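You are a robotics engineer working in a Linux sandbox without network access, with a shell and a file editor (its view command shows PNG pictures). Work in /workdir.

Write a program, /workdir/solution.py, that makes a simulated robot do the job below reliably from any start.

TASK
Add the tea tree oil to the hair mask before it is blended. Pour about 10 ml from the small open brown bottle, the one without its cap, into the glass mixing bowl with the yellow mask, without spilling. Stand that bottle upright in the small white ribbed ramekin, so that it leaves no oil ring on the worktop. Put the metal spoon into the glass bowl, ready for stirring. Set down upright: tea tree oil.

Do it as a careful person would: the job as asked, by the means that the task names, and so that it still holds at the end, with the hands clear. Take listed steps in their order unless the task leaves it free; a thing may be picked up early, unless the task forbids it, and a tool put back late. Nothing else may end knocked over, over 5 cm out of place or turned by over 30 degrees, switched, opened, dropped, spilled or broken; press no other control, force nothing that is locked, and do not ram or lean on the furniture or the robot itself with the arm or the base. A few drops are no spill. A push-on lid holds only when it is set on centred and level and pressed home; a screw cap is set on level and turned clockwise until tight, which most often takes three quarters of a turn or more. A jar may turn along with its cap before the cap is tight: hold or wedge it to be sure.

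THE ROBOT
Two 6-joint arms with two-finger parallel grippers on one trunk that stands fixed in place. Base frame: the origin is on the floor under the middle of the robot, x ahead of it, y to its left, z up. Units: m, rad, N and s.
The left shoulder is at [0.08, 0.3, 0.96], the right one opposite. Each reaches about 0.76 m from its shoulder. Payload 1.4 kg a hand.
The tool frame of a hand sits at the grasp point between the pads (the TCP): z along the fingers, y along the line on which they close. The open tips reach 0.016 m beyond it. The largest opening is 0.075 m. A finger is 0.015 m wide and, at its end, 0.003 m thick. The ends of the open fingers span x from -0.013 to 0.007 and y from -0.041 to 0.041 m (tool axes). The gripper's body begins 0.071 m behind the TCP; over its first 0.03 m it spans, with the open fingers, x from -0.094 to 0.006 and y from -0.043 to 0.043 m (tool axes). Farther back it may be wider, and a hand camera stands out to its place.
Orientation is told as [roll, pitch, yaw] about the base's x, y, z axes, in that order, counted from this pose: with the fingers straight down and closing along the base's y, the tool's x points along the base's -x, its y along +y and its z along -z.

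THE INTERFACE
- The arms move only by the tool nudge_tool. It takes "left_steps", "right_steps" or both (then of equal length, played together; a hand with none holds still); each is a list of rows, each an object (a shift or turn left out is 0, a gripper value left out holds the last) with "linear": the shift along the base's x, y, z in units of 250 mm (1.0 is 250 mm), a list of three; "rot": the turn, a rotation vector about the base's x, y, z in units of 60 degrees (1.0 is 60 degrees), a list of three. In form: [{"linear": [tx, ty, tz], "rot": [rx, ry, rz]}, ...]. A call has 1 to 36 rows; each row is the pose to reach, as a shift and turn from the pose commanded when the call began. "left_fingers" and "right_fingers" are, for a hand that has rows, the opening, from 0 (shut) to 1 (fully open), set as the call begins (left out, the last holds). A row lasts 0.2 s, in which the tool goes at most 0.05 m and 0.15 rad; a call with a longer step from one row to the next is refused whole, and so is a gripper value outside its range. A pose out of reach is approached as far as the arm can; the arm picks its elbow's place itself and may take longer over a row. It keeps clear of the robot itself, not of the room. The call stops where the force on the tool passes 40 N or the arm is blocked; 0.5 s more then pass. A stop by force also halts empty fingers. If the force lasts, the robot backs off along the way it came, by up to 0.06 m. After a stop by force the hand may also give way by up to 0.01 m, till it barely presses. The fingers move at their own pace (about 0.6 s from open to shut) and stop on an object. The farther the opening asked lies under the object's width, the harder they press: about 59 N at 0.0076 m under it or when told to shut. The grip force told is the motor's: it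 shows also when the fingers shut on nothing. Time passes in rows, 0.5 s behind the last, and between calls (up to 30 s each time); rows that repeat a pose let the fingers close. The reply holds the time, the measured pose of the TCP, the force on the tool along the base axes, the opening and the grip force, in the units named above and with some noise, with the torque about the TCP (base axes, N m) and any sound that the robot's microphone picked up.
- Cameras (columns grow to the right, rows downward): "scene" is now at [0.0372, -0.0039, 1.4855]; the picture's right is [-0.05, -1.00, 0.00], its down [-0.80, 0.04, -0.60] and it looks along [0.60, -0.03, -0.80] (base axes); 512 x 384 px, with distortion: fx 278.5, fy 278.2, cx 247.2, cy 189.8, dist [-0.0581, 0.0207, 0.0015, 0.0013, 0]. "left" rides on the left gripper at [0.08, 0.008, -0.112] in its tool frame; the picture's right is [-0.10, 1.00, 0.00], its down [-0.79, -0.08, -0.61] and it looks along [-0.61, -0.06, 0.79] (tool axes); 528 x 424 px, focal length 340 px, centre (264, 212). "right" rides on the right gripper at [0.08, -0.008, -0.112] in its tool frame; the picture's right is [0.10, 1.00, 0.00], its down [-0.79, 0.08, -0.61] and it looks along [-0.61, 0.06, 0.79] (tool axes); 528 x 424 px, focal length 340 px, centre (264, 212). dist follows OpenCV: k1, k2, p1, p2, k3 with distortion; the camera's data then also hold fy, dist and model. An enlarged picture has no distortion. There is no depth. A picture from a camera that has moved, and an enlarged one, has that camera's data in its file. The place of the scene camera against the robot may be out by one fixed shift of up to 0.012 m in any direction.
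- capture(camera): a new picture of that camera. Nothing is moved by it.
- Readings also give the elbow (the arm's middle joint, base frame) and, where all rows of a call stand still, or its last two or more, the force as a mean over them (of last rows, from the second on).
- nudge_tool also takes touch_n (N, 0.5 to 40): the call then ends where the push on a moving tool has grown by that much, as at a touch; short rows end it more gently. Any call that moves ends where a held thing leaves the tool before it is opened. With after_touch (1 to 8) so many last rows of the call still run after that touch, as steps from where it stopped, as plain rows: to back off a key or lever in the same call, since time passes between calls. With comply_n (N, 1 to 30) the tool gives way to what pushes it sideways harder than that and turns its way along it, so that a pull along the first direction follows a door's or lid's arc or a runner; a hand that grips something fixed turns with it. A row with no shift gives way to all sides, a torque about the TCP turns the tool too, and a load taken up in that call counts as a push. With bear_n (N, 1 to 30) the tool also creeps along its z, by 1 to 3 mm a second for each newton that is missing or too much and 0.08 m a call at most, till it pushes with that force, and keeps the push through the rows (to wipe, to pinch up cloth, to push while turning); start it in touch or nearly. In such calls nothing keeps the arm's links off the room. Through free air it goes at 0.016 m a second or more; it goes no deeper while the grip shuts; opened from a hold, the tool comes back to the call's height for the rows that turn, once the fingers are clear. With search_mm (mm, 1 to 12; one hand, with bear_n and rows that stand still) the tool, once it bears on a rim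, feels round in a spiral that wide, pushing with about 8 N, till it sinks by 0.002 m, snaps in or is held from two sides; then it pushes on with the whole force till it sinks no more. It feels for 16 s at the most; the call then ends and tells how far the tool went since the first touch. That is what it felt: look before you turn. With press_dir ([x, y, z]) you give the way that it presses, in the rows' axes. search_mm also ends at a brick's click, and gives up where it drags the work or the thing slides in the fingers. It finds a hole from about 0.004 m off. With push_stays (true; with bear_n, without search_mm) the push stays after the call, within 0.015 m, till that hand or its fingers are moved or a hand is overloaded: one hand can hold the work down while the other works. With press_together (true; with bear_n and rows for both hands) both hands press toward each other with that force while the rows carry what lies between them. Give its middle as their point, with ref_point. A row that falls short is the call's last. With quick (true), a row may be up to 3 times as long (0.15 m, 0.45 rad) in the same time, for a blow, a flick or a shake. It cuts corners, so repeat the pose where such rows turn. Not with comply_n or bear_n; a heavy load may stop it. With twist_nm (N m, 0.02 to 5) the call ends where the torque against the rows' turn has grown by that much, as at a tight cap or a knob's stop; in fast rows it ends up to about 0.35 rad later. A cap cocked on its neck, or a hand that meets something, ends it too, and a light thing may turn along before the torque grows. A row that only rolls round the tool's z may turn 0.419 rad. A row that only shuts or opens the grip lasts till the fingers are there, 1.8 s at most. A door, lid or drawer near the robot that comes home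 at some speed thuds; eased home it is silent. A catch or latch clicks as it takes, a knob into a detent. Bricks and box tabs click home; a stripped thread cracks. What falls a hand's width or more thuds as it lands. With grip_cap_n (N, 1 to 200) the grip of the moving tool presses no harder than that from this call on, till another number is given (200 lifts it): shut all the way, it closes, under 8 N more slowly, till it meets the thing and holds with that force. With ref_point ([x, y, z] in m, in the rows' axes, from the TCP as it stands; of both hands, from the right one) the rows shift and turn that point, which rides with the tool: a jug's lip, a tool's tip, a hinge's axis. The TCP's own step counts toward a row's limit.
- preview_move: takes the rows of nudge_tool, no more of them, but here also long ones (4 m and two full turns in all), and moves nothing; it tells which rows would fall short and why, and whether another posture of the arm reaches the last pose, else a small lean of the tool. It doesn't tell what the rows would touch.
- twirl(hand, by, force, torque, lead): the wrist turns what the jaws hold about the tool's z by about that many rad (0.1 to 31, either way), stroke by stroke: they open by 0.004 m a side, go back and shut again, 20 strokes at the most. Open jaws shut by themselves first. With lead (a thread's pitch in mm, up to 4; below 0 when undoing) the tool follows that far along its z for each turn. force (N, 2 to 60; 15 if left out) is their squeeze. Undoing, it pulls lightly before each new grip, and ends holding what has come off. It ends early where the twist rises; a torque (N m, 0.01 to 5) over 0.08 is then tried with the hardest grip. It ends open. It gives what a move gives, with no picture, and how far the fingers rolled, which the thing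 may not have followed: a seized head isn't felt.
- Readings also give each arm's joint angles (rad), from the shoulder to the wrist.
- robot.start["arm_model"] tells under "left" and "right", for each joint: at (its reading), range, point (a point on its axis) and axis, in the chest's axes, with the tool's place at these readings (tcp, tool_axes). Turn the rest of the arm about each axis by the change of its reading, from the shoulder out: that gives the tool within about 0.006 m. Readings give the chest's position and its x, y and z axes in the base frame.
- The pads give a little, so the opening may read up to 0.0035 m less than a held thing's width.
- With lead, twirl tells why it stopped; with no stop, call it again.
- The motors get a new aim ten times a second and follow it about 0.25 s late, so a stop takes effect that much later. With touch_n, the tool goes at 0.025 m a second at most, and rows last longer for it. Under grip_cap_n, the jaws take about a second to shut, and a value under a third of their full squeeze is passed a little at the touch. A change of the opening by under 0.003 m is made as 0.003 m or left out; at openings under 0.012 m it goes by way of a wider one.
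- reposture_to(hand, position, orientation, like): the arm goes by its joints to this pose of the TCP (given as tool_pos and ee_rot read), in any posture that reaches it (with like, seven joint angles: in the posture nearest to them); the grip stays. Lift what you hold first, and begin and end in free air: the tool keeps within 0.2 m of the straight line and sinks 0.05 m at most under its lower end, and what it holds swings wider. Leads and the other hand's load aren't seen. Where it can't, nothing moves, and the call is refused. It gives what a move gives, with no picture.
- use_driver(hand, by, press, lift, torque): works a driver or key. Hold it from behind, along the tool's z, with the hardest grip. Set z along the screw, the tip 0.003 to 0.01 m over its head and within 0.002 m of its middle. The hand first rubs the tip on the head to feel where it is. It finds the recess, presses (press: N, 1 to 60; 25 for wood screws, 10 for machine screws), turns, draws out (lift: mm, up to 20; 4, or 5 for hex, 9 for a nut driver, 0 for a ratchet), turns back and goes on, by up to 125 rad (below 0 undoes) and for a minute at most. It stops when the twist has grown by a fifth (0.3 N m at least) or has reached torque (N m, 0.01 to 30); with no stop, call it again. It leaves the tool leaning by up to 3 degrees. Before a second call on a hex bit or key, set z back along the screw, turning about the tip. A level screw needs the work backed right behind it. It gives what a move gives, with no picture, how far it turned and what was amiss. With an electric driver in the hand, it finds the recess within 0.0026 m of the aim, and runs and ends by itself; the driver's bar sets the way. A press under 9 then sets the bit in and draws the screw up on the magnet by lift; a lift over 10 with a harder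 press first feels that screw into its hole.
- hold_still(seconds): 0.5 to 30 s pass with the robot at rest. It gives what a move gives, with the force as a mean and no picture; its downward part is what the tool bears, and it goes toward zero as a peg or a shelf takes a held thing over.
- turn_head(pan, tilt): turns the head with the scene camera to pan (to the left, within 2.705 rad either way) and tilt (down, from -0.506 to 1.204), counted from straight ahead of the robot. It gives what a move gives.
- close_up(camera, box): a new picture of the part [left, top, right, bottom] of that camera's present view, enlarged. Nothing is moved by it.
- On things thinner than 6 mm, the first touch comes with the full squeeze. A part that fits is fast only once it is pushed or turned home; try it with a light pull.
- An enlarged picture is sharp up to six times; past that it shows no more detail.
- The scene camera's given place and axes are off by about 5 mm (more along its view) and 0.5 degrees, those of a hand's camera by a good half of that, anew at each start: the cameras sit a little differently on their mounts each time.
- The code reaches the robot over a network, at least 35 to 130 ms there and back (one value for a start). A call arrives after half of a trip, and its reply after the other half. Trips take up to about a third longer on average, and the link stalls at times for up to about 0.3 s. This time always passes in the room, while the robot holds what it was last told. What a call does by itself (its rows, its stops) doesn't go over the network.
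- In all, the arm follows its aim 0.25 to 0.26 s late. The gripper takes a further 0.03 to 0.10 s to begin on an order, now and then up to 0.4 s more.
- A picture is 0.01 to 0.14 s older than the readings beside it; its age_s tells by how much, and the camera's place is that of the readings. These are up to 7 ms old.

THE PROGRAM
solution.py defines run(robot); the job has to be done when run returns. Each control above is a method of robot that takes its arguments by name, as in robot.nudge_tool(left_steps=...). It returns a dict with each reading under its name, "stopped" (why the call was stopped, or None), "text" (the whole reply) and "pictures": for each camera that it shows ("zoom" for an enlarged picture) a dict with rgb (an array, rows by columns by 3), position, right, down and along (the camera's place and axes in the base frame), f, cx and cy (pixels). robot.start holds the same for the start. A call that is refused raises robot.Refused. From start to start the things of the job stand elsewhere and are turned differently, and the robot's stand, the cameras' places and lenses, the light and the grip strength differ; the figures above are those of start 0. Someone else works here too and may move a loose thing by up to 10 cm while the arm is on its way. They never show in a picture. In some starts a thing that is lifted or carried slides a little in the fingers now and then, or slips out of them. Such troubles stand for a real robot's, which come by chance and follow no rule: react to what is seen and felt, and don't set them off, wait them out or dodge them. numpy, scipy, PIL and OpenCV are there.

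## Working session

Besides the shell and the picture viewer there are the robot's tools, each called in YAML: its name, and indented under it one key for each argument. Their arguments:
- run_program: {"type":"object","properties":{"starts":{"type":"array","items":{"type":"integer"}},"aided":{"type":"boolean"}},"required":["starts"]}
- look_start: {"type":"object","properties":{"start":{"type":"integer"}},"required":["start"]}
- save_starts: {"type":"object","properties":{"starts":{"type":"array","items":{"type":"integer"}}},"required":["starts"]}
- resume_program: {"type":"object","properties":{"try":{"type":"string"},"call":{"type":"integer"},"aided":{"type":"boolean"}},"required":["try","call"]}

Start 0 reads:
t: 0.0
left_tool_pos: [0.3073, 0.2999, 0.8839]
left_ee_rot: [0.003, -0.005, -0.009]
left_ft_force: [-0.1, 0.0, 0.5]
left_torque: [0.02, 0.0, -0.01]
left_opening: 0.075
left_gripper_force: 0.0
left_joint angles: [0.005, 0.141, 0.0, 2.065, 0.932, 1.574, -0.005]
left_elbow: [0.1171, 0.3001, 1.221]
right_tool_pos: [0.3065, -0.3019, 0.8845]
right_ee_rot: [-0.003, -0.005, 0.002]
right_ft_force: [-0.1, -1.4, -0.3]
right_torque: [0.02, -0.01, -0.01]
right_opening: 0.075
right_gripper_force: 0.1
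right_joint angles: [-0.005, 0.138, 0.0, 2.065, 0.934, 1.574, -0.005]
right_elbow: [0.1158, -0.2999, 1.2211]
chest position: [0.0001, 0.0, 0.96]
chest axes: [[1.0, 0.0, 0.0], [0.0, 1.0, 0.0], [0.0, 0.0, 1.0]]
head pan, tilt: [-0.047, 0.927]
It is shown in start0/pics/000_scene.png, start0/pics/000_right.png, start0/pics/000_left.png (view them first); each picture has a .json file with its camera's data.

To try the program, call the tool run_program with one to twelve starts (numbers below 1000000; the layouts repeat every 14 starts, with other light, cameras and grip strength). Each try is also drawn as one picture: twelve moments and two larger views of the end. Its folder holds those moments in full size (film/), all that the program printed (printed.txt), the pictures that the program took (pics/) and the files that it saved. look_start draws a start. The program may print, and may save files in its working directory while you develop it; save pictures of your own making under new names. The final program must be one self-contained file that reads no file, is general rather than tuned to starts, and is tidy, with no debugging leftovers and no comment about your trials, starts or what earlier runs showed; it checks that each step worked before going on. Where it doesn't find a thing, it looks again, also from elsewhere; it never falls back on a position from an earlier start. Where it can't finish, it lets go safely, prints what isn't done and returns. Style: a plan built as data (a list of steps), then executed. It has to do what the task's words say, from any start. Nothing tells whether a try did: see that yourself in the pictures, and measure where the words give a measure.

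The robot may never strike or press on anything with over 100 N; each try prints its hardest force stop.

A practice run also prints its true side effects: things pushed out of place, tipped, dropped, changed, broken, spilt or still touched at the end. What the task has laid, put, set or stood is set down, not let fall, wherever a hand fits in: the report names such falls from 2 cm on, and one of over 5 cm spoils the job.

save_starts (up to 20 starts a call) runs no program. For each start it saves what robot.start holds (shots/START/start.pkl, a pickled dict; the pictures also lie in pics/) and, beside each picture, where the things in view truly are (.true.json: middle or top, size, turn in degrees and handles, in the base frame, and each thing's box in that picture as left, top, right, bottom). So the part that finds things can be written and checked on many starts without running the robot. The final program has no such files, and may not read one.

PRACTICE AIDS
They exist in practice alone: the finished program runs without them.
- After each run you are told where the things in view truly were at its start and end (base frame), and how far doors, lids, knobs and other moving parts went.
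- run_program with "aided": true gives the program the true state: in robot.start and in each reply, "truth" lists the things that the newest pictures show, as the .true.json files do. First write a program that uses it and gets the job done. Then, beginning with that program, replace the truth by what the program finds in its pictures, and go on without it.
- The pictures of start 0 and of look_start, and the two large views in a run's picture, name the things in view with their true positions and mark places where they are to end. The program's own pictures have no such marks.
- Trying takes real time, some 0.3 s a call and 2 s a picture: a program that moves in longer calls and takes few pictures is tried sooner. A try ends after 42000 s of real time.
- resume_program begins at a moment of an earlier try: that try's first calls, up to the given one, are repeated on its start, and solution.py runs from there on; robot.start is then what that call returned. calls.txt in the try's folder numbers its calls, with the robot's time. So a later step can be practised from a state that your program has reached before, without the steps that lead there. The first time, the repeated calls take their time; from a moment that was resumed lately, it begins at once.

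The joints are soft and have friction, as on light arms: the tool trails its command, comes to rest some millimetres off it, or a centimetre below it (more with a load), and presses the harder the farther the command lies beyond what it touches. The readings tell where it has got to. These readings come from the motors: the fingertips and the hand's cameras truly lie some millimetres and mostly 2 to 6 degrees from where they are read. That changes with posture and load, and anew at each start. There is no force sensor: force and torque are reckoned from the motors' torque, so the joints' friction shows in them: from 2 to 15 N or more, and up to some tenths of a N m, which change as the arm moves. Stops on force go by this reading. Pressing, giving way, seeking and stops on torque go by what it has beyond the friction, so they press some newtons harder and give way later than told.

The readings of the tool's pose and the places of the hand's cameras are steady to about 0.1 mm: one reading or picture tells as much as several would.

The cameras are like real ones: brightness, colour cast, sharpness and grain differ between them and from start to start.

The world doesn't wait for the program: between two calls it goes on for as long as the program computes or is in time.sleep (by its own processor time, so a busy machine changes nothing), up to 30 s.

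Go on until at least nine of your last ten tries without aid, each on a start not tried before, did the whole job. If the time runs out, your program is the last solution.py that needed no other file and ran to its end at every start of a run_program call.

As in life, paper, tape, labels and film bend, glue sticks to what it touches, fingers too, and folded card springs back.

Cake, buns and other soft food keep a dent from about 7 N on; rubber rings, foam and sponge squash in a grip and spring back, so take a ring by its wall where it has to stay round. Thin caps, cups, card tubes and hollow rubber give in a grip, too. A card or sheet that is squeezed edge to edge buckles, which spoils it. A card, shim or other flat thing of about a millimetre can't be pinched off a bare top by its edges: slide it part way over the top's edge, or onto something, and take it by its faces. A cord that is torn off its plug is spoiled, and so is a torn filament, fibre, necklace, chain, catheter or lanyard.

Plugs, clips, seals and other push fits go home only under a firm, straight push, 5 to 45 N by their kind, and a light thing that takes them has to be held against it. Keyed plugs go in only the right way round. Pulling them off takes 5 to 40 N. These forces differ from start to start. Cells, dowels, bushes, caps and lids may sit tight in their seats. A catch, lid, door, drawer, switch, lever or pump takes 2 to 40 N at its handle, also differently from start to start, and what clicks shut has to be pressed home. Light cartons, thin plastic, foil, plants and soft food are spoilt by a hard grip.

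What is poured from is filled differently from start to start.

```bash
cd /workdir; ls -laR . | head -50; cat start0/pics/*.json; nproc; free -g; python3 -c "import cv2, scipy, numpy; print(cv2.__version__, scipy.__version__, numpy.__version__)"
```

```text
.:
total 16
drwxr-xr-x  4 agent agent 4096 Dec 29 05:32 .
drwxr-xr-x 22 root  root  4096 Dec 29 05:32 ..
drwxr-xr-x  2 agent agent 4096 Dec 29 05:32 pics
drwxr-xr-x  3 agent agent 4096 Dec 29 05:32 start0

./pics:
total 8
drwxr-xr-x 2 agent agent 4096 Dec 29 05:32 .
drwxr-xr-x 4 agent agent 4096 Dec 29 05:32 ..

./start0:
total 12
drwxr-xr-x 3 agent agent 4096 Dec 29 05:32 .
drwxr-xr-x 4 agent agent 4096 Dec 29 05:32 ..
drwxr-xr-x 2 agent agent 4096 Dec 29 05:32 pics

./start0/pics:
total 852
drwxr-xr-x 2 agent agent   4096 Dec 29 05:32 .
drwxr-xr-x 3 agent agent   4096 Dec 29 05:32 ..
-rw-r--r-- 1 agent agent    197 Jan  1  1970 000_left.json
-rw-r--r-- 1 agent agent 273351 Jan  1  1970 000_left.png
-rw-r--r-- 1 agent agent    198 Jan  1  1970 000_right.json
-rw-r--r-- 1 agent agent 300769 Jan  1  1970 000_right.png
-rw-r--r-- 1 agent agent    277 Jan  1  1970 000_scene.json
-rw-r--r-- 1 agent agent 271711 Jan  1  1970 000_scene.png
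{"position": [0.2255, 0.3082, 0.9952], "right": [0.106, 0.9944, 0.0057], "down": [0.7835, -0.087, 0.6153], "along": [0.6123, -0.0608, -0.7883], "f": 339.7, "cx": 264.0, "cy": 212.0, "age_s": 0.029}{"position": [0.2255, -0.3099, 0.9948], "right": [-0.0995, 0.995, -0.0034], "down": [0.7844, 0.0805, 0.615], "along": [0.6122, 0.0585, -0.7885], "f": 339.7, "cx": 264.0, "cy": 212.0, "age_s": 0.044}{"position": [0.0372, -0.0039, 1.4855], "right": [-0.047, -0.9989, 0.0], "down": [-0.7993, 0.0376, -0.5997], "along": [0.5991, -0.0282, -0.8002], "f": 278.5, "cx": 247.2, "cy": 189.8, "fy": 278.2, "dist": [-0.0581, 0.0207, 0.0015, 0.0013, 0], "model": "radial", "age_s": 0.026}2
               total        used        free      shared  buff/cache   available
Mem:               3           0           3           0           0           3
Swap:              0           0           0
4.12.0 1.16.1 2.3.5
```

View /workdir/start0/pics/000_scene.png

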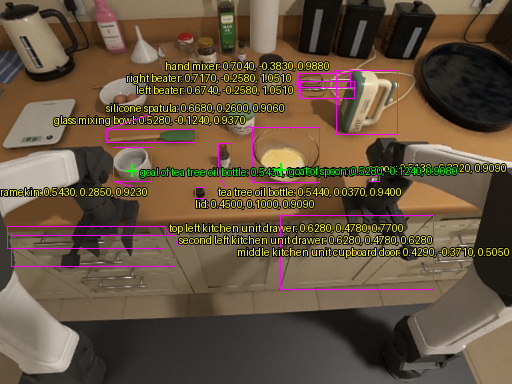

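View /workdir/start0/pics/000_right.png

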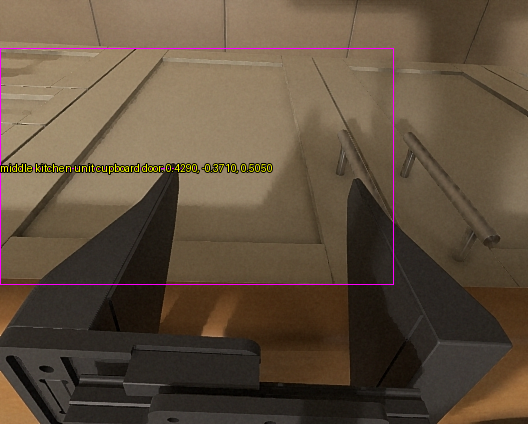

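View /workdir/start0/pics/000_left.png

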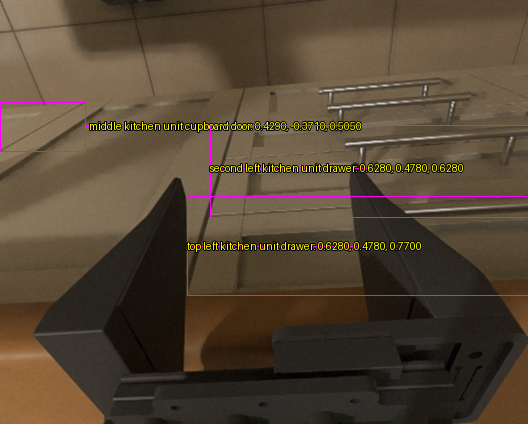

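save_starts:
  starts: [0,1,2,3,4,5,6,7,8,9,10,11,12,13,14,15,16,17,18,19]

```text
shots/0: start.pkl, pics/000_scene.true.json, pics/000_right.true.json, pics/000_left.true.json
shots/1: start.pkl, pics/000_scene.true.json, pics/000_right.true.json, pics/000_left.true.json
shots/2: start.pkl, pics/000_scene.true.json, pics/000_right.true.json, pics/000_left.true.json
shots/3: start.pkl, pics/000_scene.true.json, pics/000_right.true.json, pics/000_left.true.json
shots/4: start.pkl, pics/000_scene.true.json, pics/000_right.true.json, pics/000_left.true.json
shots/5: start.pkl, pics/000_scene.true.json, pics/000_right.true.json, pics/000_left.true.json
shots/6: start.pkl, pics/000_scene.true.json, pics/000_right.true.json, pics/000_left.true.json
shots/7: start.pkl, pics/000_scene.true.json, pics/000_right.true.json, pics/000_left.true.json
shots/8: start.pkl, pics/000_scene.true.json, pics/000_right.true.json, pics/000_left.true.json
shots/9: start.pkl, pics/000_scene.true.json, pics/000_right.true.json, pics/000_left.true.json
shots/10: start.pkl, pics/000_scene.true.json, pics/000_right.true.json, pics/000_left.true.json
shots/11: start.pkl, pics/000_scene.true.json, pics/000_right.true.json, pics/000_left.true.json
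shots/12: start.pkl, pics/000_scene.true.json, pics/000_right.true.json, pics/000_left.true.json
shots/13: start.pkl, pics/000_scene.true.json, pics/000_right.true.json, pics/000_left.true.json
shots/14: start.pkl, pics/000_scene.true.json, pics/000_right.true.json, pics/000_left.true.json
shots/15: start.pkl, pics/000_scene.true.json, pics/000_right.true.json, pics/000_left.true.json
shots/16: start.pkl, pics/000_scene.true.json, pics/000_right.true.json, pics/000_left.true.json
shots/17: start.pkl, pics/000_scene.true.json, pics/000_right.true.json, pics/000_left.true.json
shots/18: start.pkl, pics/000_scene.true.json, pics/000_right.true.json, pics/000_left.true.json
shots/19: start.pkl, pics/000_scene.true.json, pics/000_right.true.json, pics/000_left.true.json
```

look_start:
  start: 1

```text
t: 0.0
left_tool_pos: [0.3057, 0.3019, 0.8843]
left_ee_rot: [0.004, -0.002, -0.002]
left_ft_force: [-1.1, -0.3, 0.1]
left_torque: [0.0, 0.01, -0.02]
left_opening: 0.075
left_gripper_force: 0.0
left_joint angles: [-0.003, 0.14, 0.0, 2.065, 0.935, 1.574, -0.005]
left_elbow: [0.1171, 0.2999, 1.2209]
right_tool_pos: [0.3065, -0.3024, 0.8843]
right_ee_rot: [-0.007, -0.003, 0.002]
right_ft_force: [0.3, -0.6, -0.5]
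right_torque: [-0.04, -0.01, -0.02]
right_opening: 0.075
right_gripper_force: 0.1
right_joint angles: [-0.005, 0.138, 0.0, 2.066, 0.934, 1.578, -0.005]
right_elbow: [0.1159, -0.2999, 1.2209]
chest position: [0.0, 0.0001, 0.96]
chest axes: [[1.0, 0.0, 0.0], [0.0, 1.0, 0.0], [0.0, 0.0, 1.0]]
head pan, tilt: [0.105, 0.808]
pictures: runs/002_start1/pics/000_scene.png, runs/002_start1/pics/000_right.png, runs/002_start1/pics/000_left.png
```

```bash
cd /workdir; ls shots/0 shots/0/pics; cat shots/0/pics/000_scene.true.json; python3 -c "
import pickle
d=pickle.load(open('shots/0/start.pkl','rb'))
for k,v in d.items():
    if k=='pictures':
        for c,p in v.items(): print(c,{a:(b.shape if hasattr(b,'shape') else b) for a,b in p.items()})
    else: print(k,v)
"
```

```text
shots/0:
pics
start.pkl

shots/0/pics:
000_left.json
000_left.png
000_left.true.json
000_right.json
000_right.png
000_right.true.json
000_scene.json
000_scene.png
000_scene.true.json
{"time_s": 0.0, "things": [{"name": "tea tree oil bottle", "centre": [0.544, 0.037, 0.94], "size": [0.032, 0.032, 0.08], "yaw": 18.0, "tilt": 0, "foot_top_z": [0.9, 0.98], "box": [218, 143, 231, 170]}, {"name": "glass mixing bowl", "centre": [0.528, -0.124, 0.937], "size": [0.169, 0.166, 0.075], "yaw": 174.0, "tilt": 0, "foot_top_z": [0.9, 0.975], "box": [252, 127, 319, 182]}, {"name": "ramekin", "centre": [0.543, 0.285, 0.923], "size": [0.09, 0.088, 0.046], "yaw": 140.0, "tilt": 0, "foot_top_z": [0.9, 0.946], "box": [113, 147, 151, 181]}, {"name": "spoon", "centre": [0.513, -0.382, 0.909], "size": [0.189, 0.039, 0.018], "yaw": 162.0, "tilt": 0, "foot_top_z": [0.9, 0.918], "handles": [[0.538, -0.39, 0.908]], "box": [369, 175, 379, 181]}, {"name": "lid", "centre": [0.45, 0.1, 0.909], "size": [0.024, 0.024, 0.018], "yaw": -90.0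, "tilt": 0, "foot_top_z": [0.9, 0.918], "box": [195, 187, 205, 198]}, {"name": "silicone spatula", "centre": [0.668, 0.26, 0.906], "size": [0.266, 0.054, 0.013], "yaw": -87.0, "tilt": 0, "foot_top_z": [0.9, 0.913], "handles": [[0.665, 0.309, 0.907]], "box": [106, 129, 195, 142]}, {"name": "top left kitchen unit drawer", "centre": [0.628, 0.478, 0.77], "handles": [[0.382, 0.478, 0.787]], "moves": "slides", "axis": [-1.0, 0.0, 0.0], "now": 0.0, "shut_open": [0.0, 0.475], "box": [7, 226, 165, 248]}, {"name": "middle kitchen unit cupboard door", "centre": [0.429, -0.371, 0.505], "handles": [[0.382, -0.208, 0.736]], "moves": "turns", "axis": [0.0, 0.0, 1.0], "pivot": [0.42, -0.57, 0.504], "now": 0.0, "shut_open": [0.0, 94.0], "box": [280, 215, 433, 289]}, {"name": "hand mixer", "centre": [0.704, -0.383, 0.988], "size": [0.18, 0.102, 0.125], "yaw": -88.0, "tilt": 90, "foot_top_z": [0.898, 1.078], "handles": [[0.695, -0.431, 0.959]], "box": [336, 70, 397, 134]}, {"name": "left beater", "centre": [0.674, -0.258, 1.051], "size": [0.04, 0.04, 0.168], "yaw": 90.0, "tilt": 90, "foot_top_z": [1.031, 1.071], "box": [300, 81, 354, 98]}, {"name": "right beater", "centre": [0.717, -0.258, 1.051], "size": [0.039, 0.039, 0.168], "yaw": 90.0, "tilt": 90, "foot_top_z": [1.032, 1.071], "box": [298, 73, 350, 87]}, {"name": "second left kitchen unit drawer", "centre": [0.628, 0.478, 0.628], "handles": [[0.382, 0.478, 0.645]], "moves": "slides", "axis": [-1.0, 0.0, 0.0], "now": 0.0, "shut_open": [0.0, 0.475], "box": [11, 235, 175, 266]}]}stopped None
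text t: 0.0
left_tool_pos: [0.3073, 0.2999, 0.8839]
left_ee_rot: [0.003, -0.005, -0.009]
left_ft_force: [-0.1, 0.0, 0.5]
left_torque: [0.02, 0.0, -0.01]
left_opening: 0.075
left_gripper_force: 0.0
left_joint angles: [0.005, 0.141, 0.0, 2.065, 0.932, 1.574, -0.005]
left_elbow: [0.1171, 0.3001, 1.221]
right_tool_pos: [0.3065, -0.3019, 0.8845]
right_ee_rot: [-0.003, -0.005, 0.002]
right_ft_force: [-0.1, -1.4, -0.3]
right_torque: [0.02, -0.01, -0.01]
right_opening: 0.075
right_gripper_force: 0.1
right_joint angles: [-0.005, 0.138, 0.0, 2.065, 0.934, 1.574, -0.005]
right_elbow: [0.1158, -0.2999, 1.2211]
chest position: [0.0001, 0.0, 0.96]
chest axes: [[1.0, 0.0, 0.0], [0.0, 1.0, 0.0], [0.0, 0.0, 1.0]]
head pan, tilt: [-0.047, 0.927]
t 0.0
left_tool_pos [0.3073, 0.2999, 0.8839]
left_ee_rot [0.003, -0.005, -0.009]
left_ft_force [-0.1, 0.0, 0.5]
left_torque [0.02, 0.0, -0.01]
left_opening 0.075
left_gripper_force 0.0
left_joint angles [0.005, 0.141, 0.0, 2.065, 0.932, 1.574, -0.005]
left_elbow [0.1171, 0.3001, 1.221]
right_tool_pos [0.3065, -0.3019, 0.8845]
right_ee_rot [-0.003, -0.005, 0.002]
right_ft_force [-0.1, -1.4, -0.3]
right_torque [0.02, -0.01, -0.01]
right_opening 0.075
right_gripper_force 0.1
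right_joint angles [-0.005, 0.138, 0.0, 2.065, 0.934, 1.574, -0.005]
right_elbow [0.1158, -0.2999, 1.2211]
chest position [0.0001, 0.0, 0.96]
chest axes [[1.0, 0.0, 0.0], [0.0, 1.0, 0.0], [0.0, 0.0, 1.0]]
head pan, tilt [-0.047, 0.927]
scene {'position': (3,), 'right': (3,), 'down': (3,), 'along': (3,), 'f': 278.5, 'cx': 247.2, 'cy': 189.8, 'fy': 278.2, 'dist': (5,), 'model': 'radial', 'age_s': 0.026, 'rgb': (384, 512, 3)}
right {'position': (3,), 'right': (3,), 'down': (3,), 'along': (3,), 'f': 339.7, 'cx': 264.0, 'cy': 212.0, 'age_s': 0.044, 'rgb': (424, 528, 3)}
left {'position': (3,), 'right': (3,), 'down': (3,), 'along': (3,), 'f': 339.7, 'cx': 264.0, 'cy': 212.0, 'age_s': 0.029, 'rgb': (424, 528, 3)}
arm_model {'left': {'at': [0.00454, 0.14102, 0.0, 2.06438, 0.93131, 1.57499, -0.00471], 'range': [[-2.58309, 3.01942], [-1.53589, 2.05949], [0.0, 0.0], [0.03491, 3.05433], [-1.53589, 1.53589], [0.03491, 3.10669], [-2.05949, 2.05949]], 'point': [[0.06, 0.3, -0.0409], [0.08, 0.2999, 0.0], [0.08, 0.2999, 0.0], [0.1171, 0.2997, 0.2614], [0.35, 0.2987, 0.1644], [0.3899, 0.2985, 0.0906], [0.3505, 0.2988, 0.0551]], 'axis': [[0.0, 0.0, -1.0], [0.0045, 1.0, 0.0], [0.0, 0.0, 0.0], [0.0045, 1.0, 0.0], [0.0045, 1.0, 0.0], [1.0, -0.0045, 0.0048], [-0.0049, -0.0041, 1.0]], 'slides': [False, False, False, False, False, False, False], 'tcp': [0.3072, 0.2998, -0.0761], 'tool_axes': [[-0.9999, 0.0092, -0.0048], [0.0091, 1.0, 0.0042], [0.0049, 0.0041, -1.0]]}, 'right': {'at': [-0.00471, 0.13823, 0.0, 2.06525, 0.93358, 1.57464, -0.00593], 'range': [[-2.58309, 3.01942], [-1.53589, 2.05949], [0.0, 0.0], [0.03491, 3.05433], [-1.53589, 1.53589], [0.03491, 3.10669], [-2.05949, 2.05949]], 'point': [[0.06, -0.3, -0.0409], [0.08, -0.3001, 0.0], [0.08, -0.3001, 0.0], [0.1164, -0.3002, 0.2615], [0.3494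, -0.3013, 0.165], [0.3893, -0.3015, 0.0912], [0.3499, -0.3015, 0.0557]], 'axis': [[0.0, 0.0, 1.0], [0.0046, 1.0, 0.0], [0.0, 0.0, 0.0], [0.0046, 1.0, 0.0], [0.0046, 1.0, 0.0], [-1.0, 0.0046, -0.0046], [0.0046, -0.0039, -1.0]], 'slides': [False, False, False, False, False, False, False], 'tcp': [0.3065, -0.302, -0.0755], 'tool_axes': [[-1.0, -0.0013, -0.0046], [-0.0013, 1.0, -0.0039], [0.0046, -0.0039, -1.0]]}}
```

```bash
cd /workdir; mkdir -p tmp; python3 -c "
import cv2, numpy as np
for g in range(4):
    ims=[cv2.resize(cv2.imread(f'shots/{i}/pics/000_scene.png'),None,fx=1.5,fy=1.5,interpolation=cv2.INTER_CUBIC) for i in range(g*4,g*4+4)]
    cv2.imwrite(f'tmp/m{g}.png',np.vstack([np.hstack(ims[:2]),np.hstack(ims[2:])]))
"
```

```text
(no output)
```

View /workdir/tmp/m0.png

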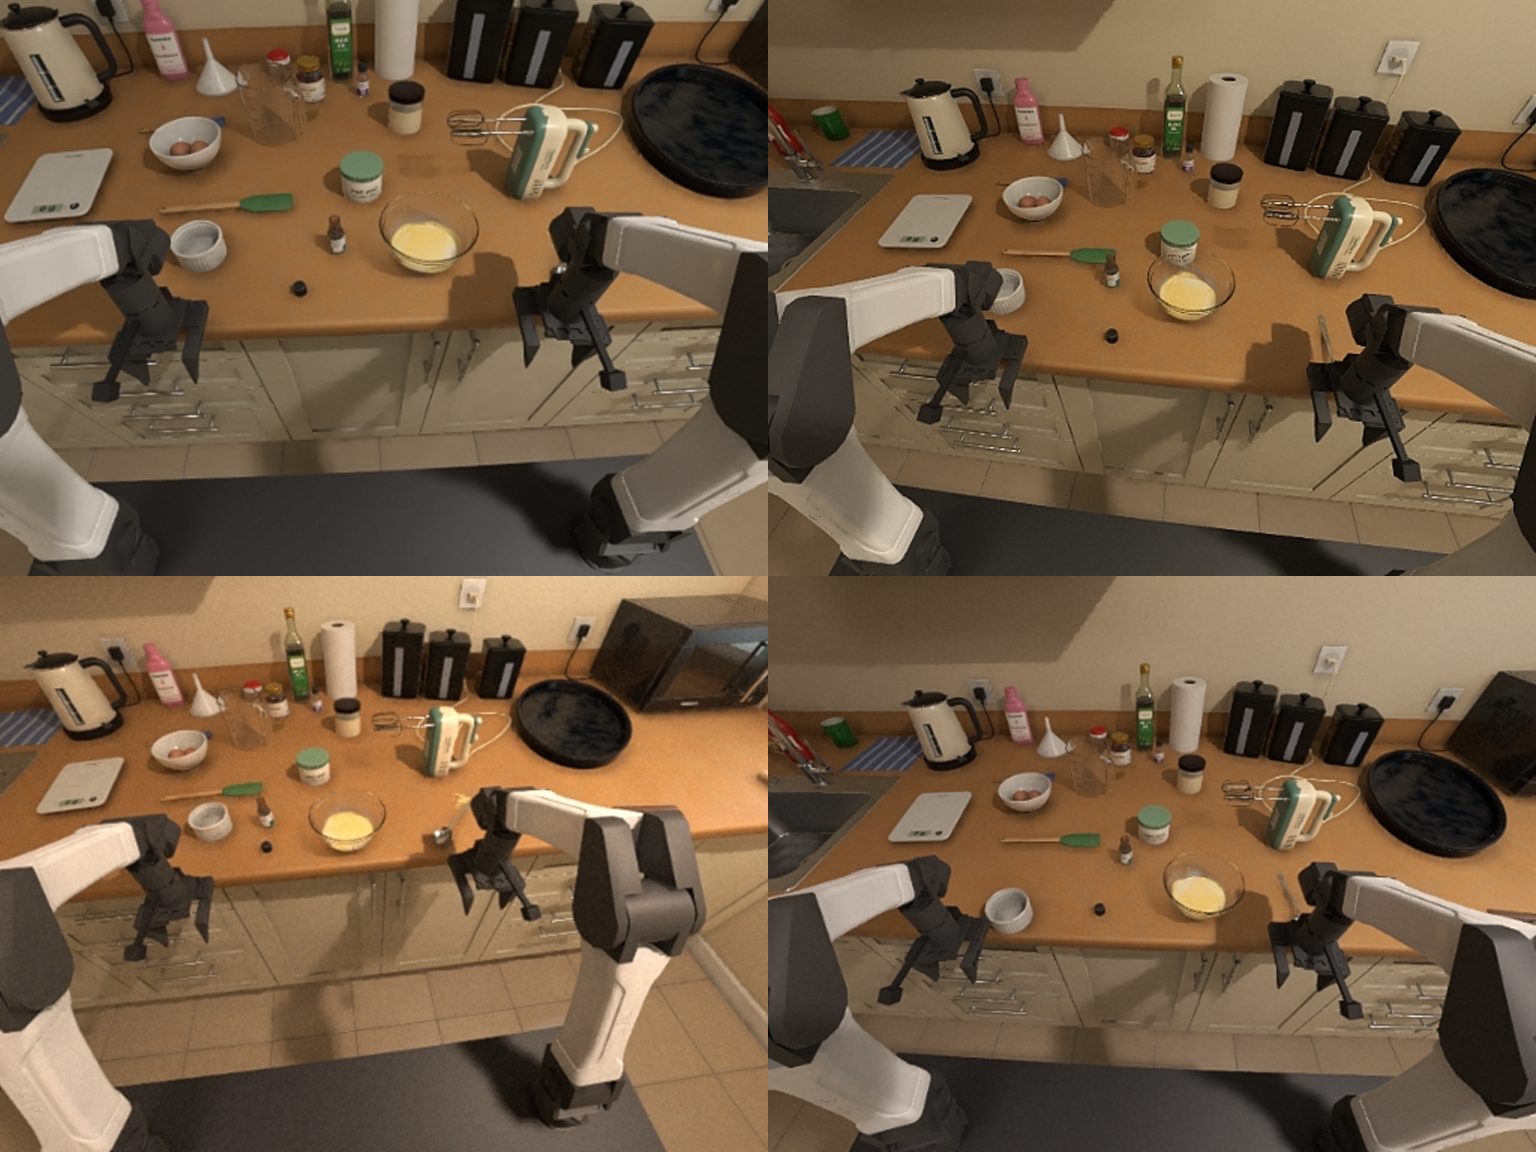

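```bash
cd /workdir; python3 -c "
import json,pickle
import collections
T=collections.defaultdict(list)
for i in range(20):
    d=json.load(open(f'shots/{i}/pics/000_scene.true.json'))
    for t in d['things']:
        T[t['name']].append((i,t))
for n,l in T.items():
    if 'kitchen' in n and 'top left' not in n: continue
    if 'beater' in n and 'left' not in n: continue
    print(n)
    for i,t in l: print('  ',i,t.get('centre'),t.get('size'),t.get('yaw'),t.get('foot_top_z'),t.get('handles',''))
for i in range(20):
    d=pickle.load(open(f'shots/{i}/start.pkl','rb'))
    p=d['pictures']
    print(i,d['head pan, tilt'],d['chest position'],p['scene']['position'],p['scene']['f'],p['scene']['rgb'].shape,p['left']['f'],p['left']['rgb'].shape, d['left_tool_pos'], p['left']['position'])
"
```

```text
tea tree oil bottle
   0 [0.544, 0.037, 0.94] [0.032, 0.032, 0.08] 18.0 [0.9, 0.98] 
   1 [0.594, 0.123, 0.94] [0.032, 0.032, 0.08] 15.0 [0.9, 0.98] 
   2 [0.682, 0.154, 0.94] [0.032, 0.032, 0.08] 6.0 [0.9, 0.98] 
   3 [0.604, 0.054, 0.94] [0.032, 0.032, 0.08] 4.0 [0.9, 0.98] 
   4 [0.619, 0.017, 0.94] [0.032, 0.032, 0.08] -102.0 [0.9, 0.98] 
   5 [0.449, 0.103, 0.94] [0.032, 0.032, 0.08] 64.0 [0.9, 0.98] 
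   6 [0.558, 0.137, 0.94] [0.032, 0.032, 0.08] -126.0 [0.9, 0.98] 
   7 [0.545, 0.17, 0.94] [0.032, 0.032, 0.08] 39.0 [0.9, 0.98] 
   8 [0.503, 0.095, 0.94] [0.032, 0.032, 0.08] -153.0 [0.9, 0.98] 
   9 [0.562, 0.014, 0.94] [0.032, 0.032, 0.08] 97.0 [0.9, 0.98] 
   10 [0.621, 0.051, 0.94] [0.032, 0.032, 0.08] -152.0 [0.9, 0.98] 
   11 [0.455, 0.047, 0.94] [0.032, 0.032, 0.08] -175.0 [0.9, 0.98] 
   12 [0.543, -0.008, 0.94] [0.032, 0.032, 0.08] 9.0 [0.9, 0.98] 
   13 [0.665, 0.232, 0.94] [0.032, 0.032, 0.08] 136.0 [0.9, 0.98] 
   14 [0.544, 0.037, 0.94] [0.032, 0.032, 0.08] 18.0 [0.9, 0.98] 
   15 [0.594, 0.123, 0.94] [0.032, 0.032, 0.08] 15.0 [0.9, 0.98] 
   16 [0.682, 0.154, 0.94] [0.032, 0.032, 0.08] 6.0 [0.9, 0.98] 
   17 [0.604, 0.054, 0.94] [0.032, 0.032, 0.08] 4.0 [0.9, 0.98] 
   18 [0.619, 0.017, 0.94] [0.032, 0.032, 0.08] -102.0 [0.9, 0.98] 
   19 [0.449, 0.103, 0.94] [0.032, 0.032, 0.08] 64.0 [0.9, 0.98] 
glass mixing bowl
   0 [0.528, -0.124, 0.937] [0.169, 0.166, 0.075] 174.0 [0.9, 0.975] 
   1 [0.557, -0.041, 0.937] [0.169, 0.166, 0.075] -91.0 [0.9, 0.975] 
   2 [0.617, -0.039, 0.937] [0.169, 0.166, 0.075] 132.0 [0.9, 0.975] 
   3 [0.488, -0.12, 0.937] [0.169, 0.166, 0.075] -32.0 [0.9, 0.975] 
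   4 [0.517, -0.169, 0.937] [0.169, 0.166, 0.075] 9.0 [0.9, 0.975] 
   5 [0.441, -0.11, 0.937] [0.169, 0.166, 0.075] -79.0 [0.9, 0.975] 
   6 [0.456, -0.069, 0.937] [0.169, 0.166, 0.075] -79.0 [0.9, 0.975] 
   7 [0.478, -0.09, 0.937] [0.169, 0.166, 0.075] -20.0 [0.9, 0.975] 
   8 [0.468, -0.088, 0.937] [0.169, 0.166, 0.075] 41.0 [0.9, 0.975] 
   9 [0.562, -0.128, 0.937] [0.169, 0.166, 0.075] 173.0 [0.9, 0.975] 
   10 [0.489, -0.028, 0.937] [0.169, 0.166, 0.075] 11.0 [0.9, 0.975] 
   11 [0.448, -0.114, 0.937] [0.169, 0.166, 0.075] -100.0 [0.9, 0.975] 
   12 [0.419, -0.19, 0.937] [0.169, 0.166, 0.075] 104.0 [0.9, 0.975] 
   13 [0.583, -0.055, 0.937] [0.169, 0.166, 0.075] -25.0 [0.9, 0.975] 
   14 [0.528, -0.124, 0.937] [0.169, 0.166, 0.075] 174.0 [0.9, 0.975] 
   15 [0.557, -0.041, 0.937] [0.169, 0.166, 0.075] -91.0 [0.9, 0.975] 
   16 [0.617, -0.039, 0.937] [0.169, 0.166, 0.075] 132.0 [0.9, 0.975] 
   17 [0.488, -0.12, 0.937] [0.169, 0.166, 0.075] -32.0 [0.9, 0.975] 
   18 [0.517, -0.169, 0.937] [0.169, 0.166, 0.075] 9.0 [0.9, 0.975] 
   19 [0.441, -0.11, 0.937] [0.169, 0.166, 0.075] -79.0 [0.9, 0.975] 
ramekin
   0 [0.543, 0.285, 0.923] [0.09, 0.088, 0.046] 140.0 [0.9, 0.946] 
   1 [0.524, 0.34, 0.923] [0.09, 0.088, 0.046] 162.0 [0.9, 0.946] 
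   2 [0.684, 0.284, 0.923] [0.09, 0.088, 0.046] -144.0 [0.9, 0.946] 
   3 [0.427, 0.289, 0.923] [0.09, 0.088, 0.046] -54.0 [0.9, 0.946] 
   4 [0.549, 0.301, 0.923] [0.09, 0.088, 0.046] -11.0 [0.9, 0.946] 
   5 [0.499, 0.343, 0.923] [0.09, 0.088, 0.046] 5.0 [0.9, 0.946] 
   6 [0.519, 0.269, 0.923] [0.09, 0.088, 0.046] -9.0 [0.9, 0.946] 
   7 [0.421, 0.168, 0.923] [0.09, 0.088, 0.046] 143.0 [0.9, 0.946] 
   8 [0.413, 0.219, 0.923] [0.09, 0.088, 0.046] 51.0 [0.9, 0.946] 
   9 [0.584, 0.239, 0.923] [0.09, 0.088, 0.046] 77.0 [0.9, 0.946] 
   10 [0.488, 0.288, 0.923] [0.09, 0.088, 0.046] 131.0 [0.9, 0.946] 
   11 [0.453, 0.193, 0.923] [0.09, 0.088, 0.046] -147.0 [0.9, 0.946] 
   12 [0.466, 0.194, 0.923] [0.09, 0.088, 0.046] 16.0 [0.9, 0.946] 
   13 [0.586, 0.357, 0.923] [0.09, 0.088, 0.046] 171.0 [0.9, 0.946] 
   14 [0.543, 0.285, 0.923] [0.09, 0.088, 0.046] 140.0 [0.9, 0.946] 
   15 [0.524, 0.34, 0.923] [0.09, 0.088, 0.046] 162.0 [0.9, 0.946] 
   16 [0.684, 0.284, 0.923] [0.09, 0.088, 0.046] -144.0 [0.9, 0.946] 
   17 [0.427, 0.289, 0.923] [0.09, 0.088, 0.046] -54.0 [0.9, 0.946] 
   18 [0.549, 0.301, 0.923] [0.09, 0.088, 0.046] -11.0 [0.9, 0.946] 
   19 [0.499, 0.343, 0.923] [0.09, 0.088, 0.046] 5.0 [0.9, 0.946] 
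spoon
   0 [0.513, -0.382, 0.909] [0.189, 0.039, 0.018] 162.0 [0.9, 0.918] [[0.538, -0.39, 0.908]]
   1 [0.46, -0.304, 0.909] [0.189, 0.039, 0.018] 175.0 [0.9, 0.918] [[0.486, -0.306, 0.908]]
   2 [0.626, -0.296, 0.909] [0.189, 0.039, 0.018] 138.0 [0.9, 0.918] [[0.646, -0.314, 0.908]]
   3 [0.483, -0.329, 0.909] [0.189, 0.039, 0.018] -177.0 [0.9, 0.918] [[0.509, -0.327, 0.908]]
   5 [0.481, -0.355, 0.909] [0.189, 0.039, 0.018] 5.0 [0.9, 0.918] [[0.455, -0.357, 0.908]]
   6 [0.462, -0.311, 0.909] [0.189, 0.039, 0.018] -13.0 [0.9, 0.918] [[0.436, -0.305, 0.908]]
   7 [0.441, -0.424, 0.909] [0.189, 0.039, 0.018] -43.0 [0.9, 0.918] [[0.422, -0.406, 0.908]]
   8 [0.487, -0.314, 0.909] [0.189, 0.039, 0.018] -30.0 [0.9, 0.918] [[0.464, -0.301, 0.908]]
   9 [0.545, -0.337, 0.909] [0.189, 0.039, 0.018] 116.0 [0.9, 0.918] [[0.556, -0.361, 0.908]]
   10 [0.494, -0.241, 0.909] [0.189, 0.039, 0.018] 34.0 [0.9, 0.918] [[0.472, -0.256, 0.908]]
   11 [0.397, -0.309, 0.909] [0.189, 0.039, 0.018] 33.0 [0.9, 0.918] [[0.375, -0.324, 0.908]]
   12 [0.432, -0.384, 0.909] [0.189, 0.039, 0.018] 35.0 [0.9, 0.918] [[0.41, -0.399, 0.908]]
   13 [0.548, -0.289, 0.909] [0.189, 0.039, 0.018] 152.0 [0.9, 0.918] [[0.571, -0.301, 0.908]]
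   14 [0.513, -0.382, 0.909] [0.189, 0.039, 0.018] 162.0 [0.9, 0.918] [[0.538, -0.39, 0.908]]
   15 [0.46, -0.304, 0.909] [0.189, 0.039, 0.018] 175.0 [0.9, 0.918] [[0.486, -0.306, 0.908]]
   16 [0.626, -0.296, 0.909] [0.189, 0.039, 0.018] 138.0 [0.9, 0.918] [[0.646, -0.314, 0.908]]
   17 [0.483, -0.329, 0.909] [0.189, 0.039, 0.018] -177.0 [0.9, 0.918] [[0.509, -0.327, 0.908]]
   19 [0.481, -0.355, 0.909] [0.189, 0.039, 0.018] 5.0 [0.9, 0.918] [[0.455, -0.357, 0.908]]
lid
   0 [0.45, 0.1, 0.909] [0.024, 0.024, 0.018] -90.0 [0.9, 0.918] 
   1 [0.45, 0.1, 0.909] [0.024, 0.024, 0.018] -90.0 [0.9, 0.918] 
   2 [0.6, 0.15, 0.909] [0.024, 0.024, 0.018] -90.0 [0.9, 0.918] 
   3 [0.45, 0.1, 0.909] [0.024, 0.024, 0.018] -90.0 [0.9, 0.918] 
   4 [0.45, 0.1, 0.909] [0.024, 0.024, 0.018] -90.0 [0.9, 0.918] 
   5 [0.4, 0.1, 0.909] [0.024, 0.024, 0.018] -90.0 [0.9, 0.918] 
   6 [0.45, 0.15, 0.909] [0.024, 0.024, 0.018] -90.0 [0.9, 0.918] 
   7 [0.4, 0.05, 0.909] [0.024, 0.024, 0.018] -90.0 [0.9, 0.918] 
   8 [0.4, 0.1, 0.909] [0.024, 0.024, 0.018] -90.0 [0.9, 0.918] 
   9 [0.55, 0.1, 0.909] [0.024, 0.024, 0.018] -90.0 [0.9, 0.918] 
   10 [0.45, 0.1, 0.909] [0.024, 0.024, 0.018] -90.0 [0.9, 0.918] 
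   11 [0.4, 0.1, 0.909] [0.024, 0.024, 0.018] -90.0 [0.9, 0.918] 
   12 [0.4, 0.05, 0.909] [0.024, 0.024, 0.018] -90.0 [0.9, 0.918] 
   13 [0.55, 0.1, 0.909] [0.024, 0.024, 0.018] -90.0 [0.9, 0.918] 
   14 [0.45, 0.1, 0.909] [0.024, 0.024, 0.018] -90.0 [0.9, 0.918] 
   15 [0.45, 0.1, 0.909] [0.024, 0.024, 0.018] -90.0 [0.9, 0.918] 
   16 [0.6, 0.15, 0.909] [0.024, 0.024, 0.018] -90.0 [0.9, 0.918] 
   17 [0.45, 0.1, 0.909] [0.024, 0.024, 0.018] -90.0 [0.9, 0.918] 
   18 [0.45, 0.1, 0.909] [0.024, 0.024, 0.018] -90.0 [0.9, 0.918] 
   19 [0.4, 0.1, 0.909] [0.024, 0.024, 0.018] -90.0 [0.9, 0.918] 
silicone spatula
   0 [0.668, 0.26, 0.906] [0.266, 0.054, 0.013] -87.0 [0.9, 0.913] [[0.665, 0.309, 0.907]]
   1 [0.668, 0.26, 0.906] [0.266, 0.054, 0.013] -87.0 [0.9, 0.913] [[0.665, 0.309, 0.907]]
   2 [0.818, 0.31, 0.906] [0.266, 0.054, 0.013] -87.0 [0.9, 0.913] [[0.815, 0.359, 0.907]]
   3 [0.668, 0.26, 0.906] [0.266, 0.054, 0.013] -87.0 [0.9, 0.913] [[0.665, 0.309, 0.907]]
   4 [0.668, 0.26, 0.906] [0.266, 0.054, 0.013] -87.0 [0.9, 0.913] [[0.665, 0.309, 0.907]]
   5 [0.618, 0.26, 0.906] [0.266, 0.054, 0.013] -87.0 [0.9, 0.913] [[0.615, 0.309, 0.907]]
   6 [0.668, 0.31, 0.906] [0.266, 0.054, 0.013] -87.0 [0.9, 0.913] [[0.665, 0.359, 0.907]]
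   7 [0.618, 0.21, 0.906] [0.266, 0.054, 0.013] -87.0 [0.9, 0.913] [[0.615, 0.259, 0.907]]
   8 [0.618, 0.26, 0.906] [0.266, 0.054, 0.013] -87.0 [0.9, 0.913] [[0.615, 0.309, 0.907]]
   9 [0.768, 0.26, 0.906] [0.266, 0.054, 0.013] -87.0 [0.9, 0.913] [[0.765, 0.309, 0.907]]
   10 [0.668, 0.26, 0.906] [0.266, 0.054, 0.013] -87.0 [0.9, 0.913] [[0.665, 0.309, 0.907]]
   11 [0.618, 0.26, 0.906] [0.266, 0.054, 0.013] -87.0 [0.9, 0.913] [[0.615, 0.309, 0.907]]
   12 [0.618, 0.21, 0.906] [0.266, 0.054, 0.013] -87.0 [0.9, 0.913] [[0.615, 0.259, 0.907]]
   13 [0.768, 0.26, 0.906] [0.266, 0.054, 0.013] -87.0 [0.9, 0.913] [[0.765, 0.309, 0.907]]
   14 [0.668, 0.26, 0.906] [0.266, 0.054, 0.013] -87.0 [0.9, 0.913] [[0.665, 0.309, 0.907]]
   15 [0.668, 0.26, 0.906] [0.266, 0.054, 0.013] -87.0 [0.9, 0.913] [[0.665, 0.309, 0.907]]
   16 [0.818, 0.31, 0.906] [0.266, 0.054, 0.013] -87.0 [0.9, 0.913] [[0.815, 0.359, 0.907]]
   17 [0.668, 0.26, 0.906] [0.266, 0.054, 0.013] -87.0 [0.9, 0.913] [[0.665, 0.309, 0.907]]
   18 [0.668, 0.26, 0.906] [0.266, 0.054, 0.013] -87.0 [0.9, 0.913] [[0.665, 0.309, 0.907]]
   19 [0.618, 0.26, 0.906] [0.266, 0.054, 0.013] -87.0 [0.9, 0.913] [[0.615, 0.309, 0.907]]
top left kitchen unit drawer
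   0 [0.628, 0.478, 0.77] None None None [[0.382, 0.478, 0.787]]
   1 [0.628, 0.478, 0.77] None None None [[0.382, 0.478, 0.787]]
   3 [0.628, 0.478, 0.77] None None None [[0.382, 0.478, 0.787]]
   4 [0.628, 0.478, 0.77] None None None [[0.382, 0.478, 0.787]]
   5 [0.578, 0.478, 0.77] None None None [[0.332, 0.478, 0.787]]
   6 [0.628, 0.528, 0.77] None None None [[0.382, 0.528, 0.787]]
   7 [0.578, 0.428, 0.77] None None None [[0.332, 0.428, 0.787]]
   8 [0.578, 0.478, 0.77] None None None [[0.332, 0.478, 0.787]]
   9 [0.728, 0.478, 0.77] None None None [[0.482, 0.478, 0.787]]
   10 [0.628, 0.478, 0.77] None None None [[0.382, 0.478, 0.787]]
   11 [0.578, 0.478, 0.77] None None None [[0.332, 0.478, 0.787]]
   12 [0.578, 0.428, 0.77] None None None [[0.332, 0.428, 0.787]]
   13 [0.728, 0.478, 0.77] None None None [[0.482, 0.478, 0.787]]
   14 [0.628, 0.478, 0.77] None None None [[0.382, 0.478, 0.787]]
   15 [0.628, 0.478, 0.77] None None None [[0.382, 0.478, 0.787]]
   17 [0.628, 0.478, 0.77] None None None [[0.382, 0.478, 0.787]]
   18 [0.628, 0.478, 0.77] None None None [[0.382, 0.478, 0.787]]
   19 [0.578, 0.478, 0.77] None None None [[0.332, 0.478, 0.787]]
hand mixer
   0 [0.704, -0.383, 0.988] [0.18, 0.102, 0.125] -88.0 [0.898, 1.078] [[0.695, -0.431, 0.959]]
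   1 [0.704, -0.383, 0.988] [0.18, 0.102, 0.125] -88.0 [0.898, 1.078] [[0.695, -0.431, 0.959]]
   3 [0.704, -0.383, 0.988] [0.18, 0.102, 0.125] -88.0 [0.898, 1.078] [[0.695, -0.431, 0.959]]
   4 [0.704, -0.383, 0.988] [0.18, 0.102, 0.125] -88.0 [0.898, 1.078] [[0.695, -0.431, 0.959]]
   5 [0.654, -0.383, 0.988] [0.18, 0.102, 0.125] -88.0 [0.898, 1.078] [[0.645, -0.431, 0.959]]
   6 [0.704, -0.333, 0.988] [0.18, 0.102, 0.125] -88.0 [0.898, 1.078] [[0.695, -0.381, 0.959]]
   7 [0.654, -0.433, 0.988] [0.18, 0.102, 0.125] -88.0 [0.898, 1.078] [[0.645, -0.481, 0.959]]
   8 [0.654, -0.383, 0.988] [0.18, 0.102, 0.125] -88.0 [0.898, 1.078] [[0.645, -0.431, 0.959]]
   9 [0.804, -0.383, 0.988] [0.18, 0.102, 0.125] -88.0 [0.898, 1.078] [[0.795, -0.431, 0.959]]
   10 [0.704, -0.383, 0.988] [0.18, 0.102, 0.125] -88.0 [0.898, 1.078] [[0.695, -0.431, 0.959]]
   11 [0.654, -0.383, 0.988] [0.18, 0.102, 0.125] -88.0 [0.898, 1.078] [[0.645, -0.431, 0.959]]
   12 [0.654, -0.433, 0.988] [0.18, 0.102, 0.125] -88.0 [0.898, 1.078] [[0.645, -0.481, 0.959]]
   13 [0.804, -0.383, 0.988] [0.18, 0.102, 0.125] -88.0 [0.898, 1.078] [[0.795, -0.431, 0.959]]
   14 [0.704, -0.383, 0.988] [0.18, 0.102, 0.125] -88.0 [0.898, 1.078] [[0.695, -0.431, 0.959]]
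   15 [0.704, -0.383, 0.988] [0.18, 0.102, 0.125] -88.0 [0.898, 1.078] [[0.695, -0.431, 0.959]]
   17 [0.704, -0.383, 0.988] [0.18, 0.102, 0.125] -88.0 [0.898, 1.078] [[0.695, -0.431, 0.959]]
   18 [0.704, -0.383, 0.988] [0.18, 0.102, 0.125] -88.0 [0.898, 1.078] [[0.695, -0.431, 0.959]]
   19 [0.654, -0.383, 0.988] [0.18, 0.102, 0.125] -88.0 [0.898, 1.078] [[0.645, -0.431, 0.959]]
left beater
   0 [0.674, -0.258, 1.051] [0.04, 0.04, 0.168] 90.0 [1.031, 1.071] 
   1 [0.674, -0.258, 1.051] [0.04, 0.04, 0.168] 90.0 [1.031, 1.071] 
   3 [0.674, -0.258, 1.051] [0.04, 0.04, 0.168] 90.0 [1.031, 1.071] 
   4 [0.674, -0.258, 1.051] [0.04, 0.04, 0.168] 90.0 [1.031, 1.071] 
   6 [0.674, -0.208, 1.051] [0.04, 0.04, 0.168] 90.0 [1.031, 1.071] 
   7 [0.624, -0.308, 1.051] [0.04, 0.04, 0.168] 90.0 [1.031, 1.071] 
   8 [0.624, -0.258, 1.051] [0.04, 0.04, 0.168] 90.0 [1.031, 1.071] 
   9 [0.774, -0.258, 1.051] [0.04, 0.04, 0.168] 90.0 [1.031, 1.071] 
   10 [0.674, -0.258, 1.051] [0.04, 0.04, 0.168] 90.0 [1.031, 1.071] 
   11 [0.624, -0.258, 1.051] [0.04, 0.04, 0.168] 90.0 [1.031, 1.071] 
   12 [0.624, -0.308, 1.051] [0.04, 0.04, 0.168] 90.0 [1.031, 1.071] 
   13 [0.774, -0.258, 1.051] [0.04, 0.04, 0.168] 90.0 [1.031, 1.071] 
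   14 [0.674, -0.258, 1.051] [0.04, 0.04, 0.168] 90.0 [1.031, 1.071] 
   15 [0.674, -0.258, 1.051] [0.04, 0.04, 0.168] 90.0 [1.031, 1.071] 
   17 [0.674, -0.258, 1.051] [0.04, 0.04, 0.168] 90.0 [1.031, 1.071] 
   18 [0.674, -0.258, 1.051] [0.04, 0.04, 0.168] 90.0 [1.031, 1.071] 
   19 [0.624, -0.258, 1.051] [0.04, 0.04, 0.168] 90.0 [1.031, 1.071] 
mixer eject button
   5 [0.645, -0.447, 1.044] None None None 
0 [-0.047, 0.927] [0.0001, 0.0, 0.96] [ 0.0372 -0.0039  1.4855] 278.5 (384, 512, 3) 339.7 (424, 528, 3) [0.3073, 0.2999, 0.8839] [0.2255 0.3082 0.9952]
1 [0.105, 0.808] [0.0, 0.0001, 0.96] [0.0445 0.0095 1.4959] 252.4 (384, 512, 3) 339.7 (424, 528, 3) [0.3057, 0.3019, 0.8843] [0.2249 0.3104 0.9961]
2 [-0.113, 0.866] [0.0, 0.0001, 0.9602] [ 0.0409 -0.01    1.4908] 230.1 (384, 512, 3) 339.7 (424, 528, 3) [0.3981, 0.301, 0.8848] [0.3171 0.3072 0.996 ]
3 [0.045, 0.817] [0.0002, 0.0, 0.96] [0.0445 0.0041 1.4952] 216.4 (384, 512, 3) 339.7 (424, 528, 3) [0.2932, 0.378, 0.8853] [0.2121 0.3849 0.9966]
4 [-0.096, 0.93] [0.0001, -0.0001, 0.9601] [ 0.0367 -0.0079  1.4852] 278.8 (384, 512, 3) 339.7 (424, 528, 3) [0.3073, 0.3008, 0.8851] [0.2276 0.3081 0.9961]
5 [0.031, 1.012] [0.0001, 0.0001, 0.9598] [0.0311 0.0024 1.4788] 266.7 (384, 512, 3) 339.7 (424, 528, 3) [0.3057, 0.3005, 1.0334] [0.2263 0.3087 1.1449]
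6 [0.012, 0.948] [0.0001, -0.0001, 0.9601] [3.5800e-02 1.0000e-03 1.4839e+00] 233.7 (384, 512, 3) 339.7 (424, 528, 3) [0.3072, 0.3032, 0.8852] [0.2257 0.3086 0.9965]
7 [-0.166, 1.08] [0.0001, 0.0, 0.96] [ 0.0248 -0.0119  1.4737] 239.8 (384, 512, 3) 339.7 (424, 528, 3) [0.3056, 0.3013, 1.033] [0.2246 0.3094 1.1448]
8 [-0.127, 0.925] [0.0001, 0.0, 0.9599] [ 0.0368 -0.0107  1.4857] 214.8 (384, 512, 3) 339.7 (424, 528, 3) [0.3064, 0.2993, 1.0324] [0.2261 0.3087 1.1439]
9 [-0.108, 0.782] [-0.0, 0.0001, 0.9599] [ 0.046  -0.0099  1.4985] 284.1 (384, 512, 3) 339.7 (424, 528, 3) [0.3971, 0.2976, 0.8857] [0.3159 0.3077 0.9971]
10 [-0.023, 0.787] [-0.0, -0.0, 0.9598] [ 0.0463 -0.002   1.498 ] 223.5 (384, 512, 3) 339.7 (424, 528, 3) [0.3055, 0.3008, 0.887] [0.2243 0.3096 0.9984]
11 [-0.257, 0.827] [-0.0001, 0.0001, 0.96] [ 0.0409 -0.0228  1.4943] 207.2 (384, 512, 3) 339.7 (424, 528, 3) [0.3057, 0.3009, 1.033] [0.2243 0.3082 1.1448]
12 [-0.222, 0.934] [0.0001, -0.0, 0.9601] [ 0.0348 -0.0182  1.485 ] 260.9 (384, 512, 3) 339.7 (424, 528, 3) [0.3066, 0.2998, 1.0331] [0.227  0.307  1.1445]
13 [-0.017, 0.866] [0.0, -0.0001, 0.96] [ 0.0414 -0.0016  1.4908] 282.4 (384, 512, 3) 339.7 (424, 528, 3) [0.397, 0.3022, 0.8868] [0.3157 0.3101 0.9984]
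14 [-0.134, 0.71] [-0.0001, -0.0001, 0.9601] [ 0.0495 -0.0128  1.5051] 275.7 (384, 512, 3) 339.7 (424, 528, 3) [0.3089, 0.3012, 0.886] [0.2258 0.3091 0.9965]
15 [-0.086, 0.939] [0.0001, 0.0, 0.9598] [ 0.0363 -0.0069  1.4846] 246.6 (384, 512, 3) 339.7 (424, 528, 3) [0.3068, 0.3023, 0.8851] [0.2275 0.3093 0.9963]
16 [-0.188, 0.918] [-0.0001, -0.0001, 0.9599] [ 0.0365 -0.0158  1.4863] 278.8 (384, 512, 3) 339.7 (424, 528, 3) [0.3979, 0.2993, 0.8848] [0.3157 0.308  0.9961]
17 [-0.066, 1.051] [0.0003, -0.0002, 0.9601] [ 0.0281 -0.0048  1.4759] 212.7 (384, 512, 3) 339.7 (424, 528, 3) [0.2936, 0.3773, 0.8852] [0.2138 0.3868 0.9963]
18 [-0.141, 0.826] [-0.0001, -0.0001, 0.9601] [ 0.043  -0.0126  1.4944] 204.9 (384, 512, 3) 339.7 (424, 528, 3) [0.3069, 0.2979, 0.8849] [0.2273 0.3069 0.996 ]
19 [-0.08, 0.901] [0.0, -0.0002, 0.9601] [ 0.0389 -0.0068  1.4877] 261.5 (384, 512, 3) 339.7 (424, 528, 3) [0.3054, 0.3007, 1.0331] [0.2252 0.3085 1.1438]
```

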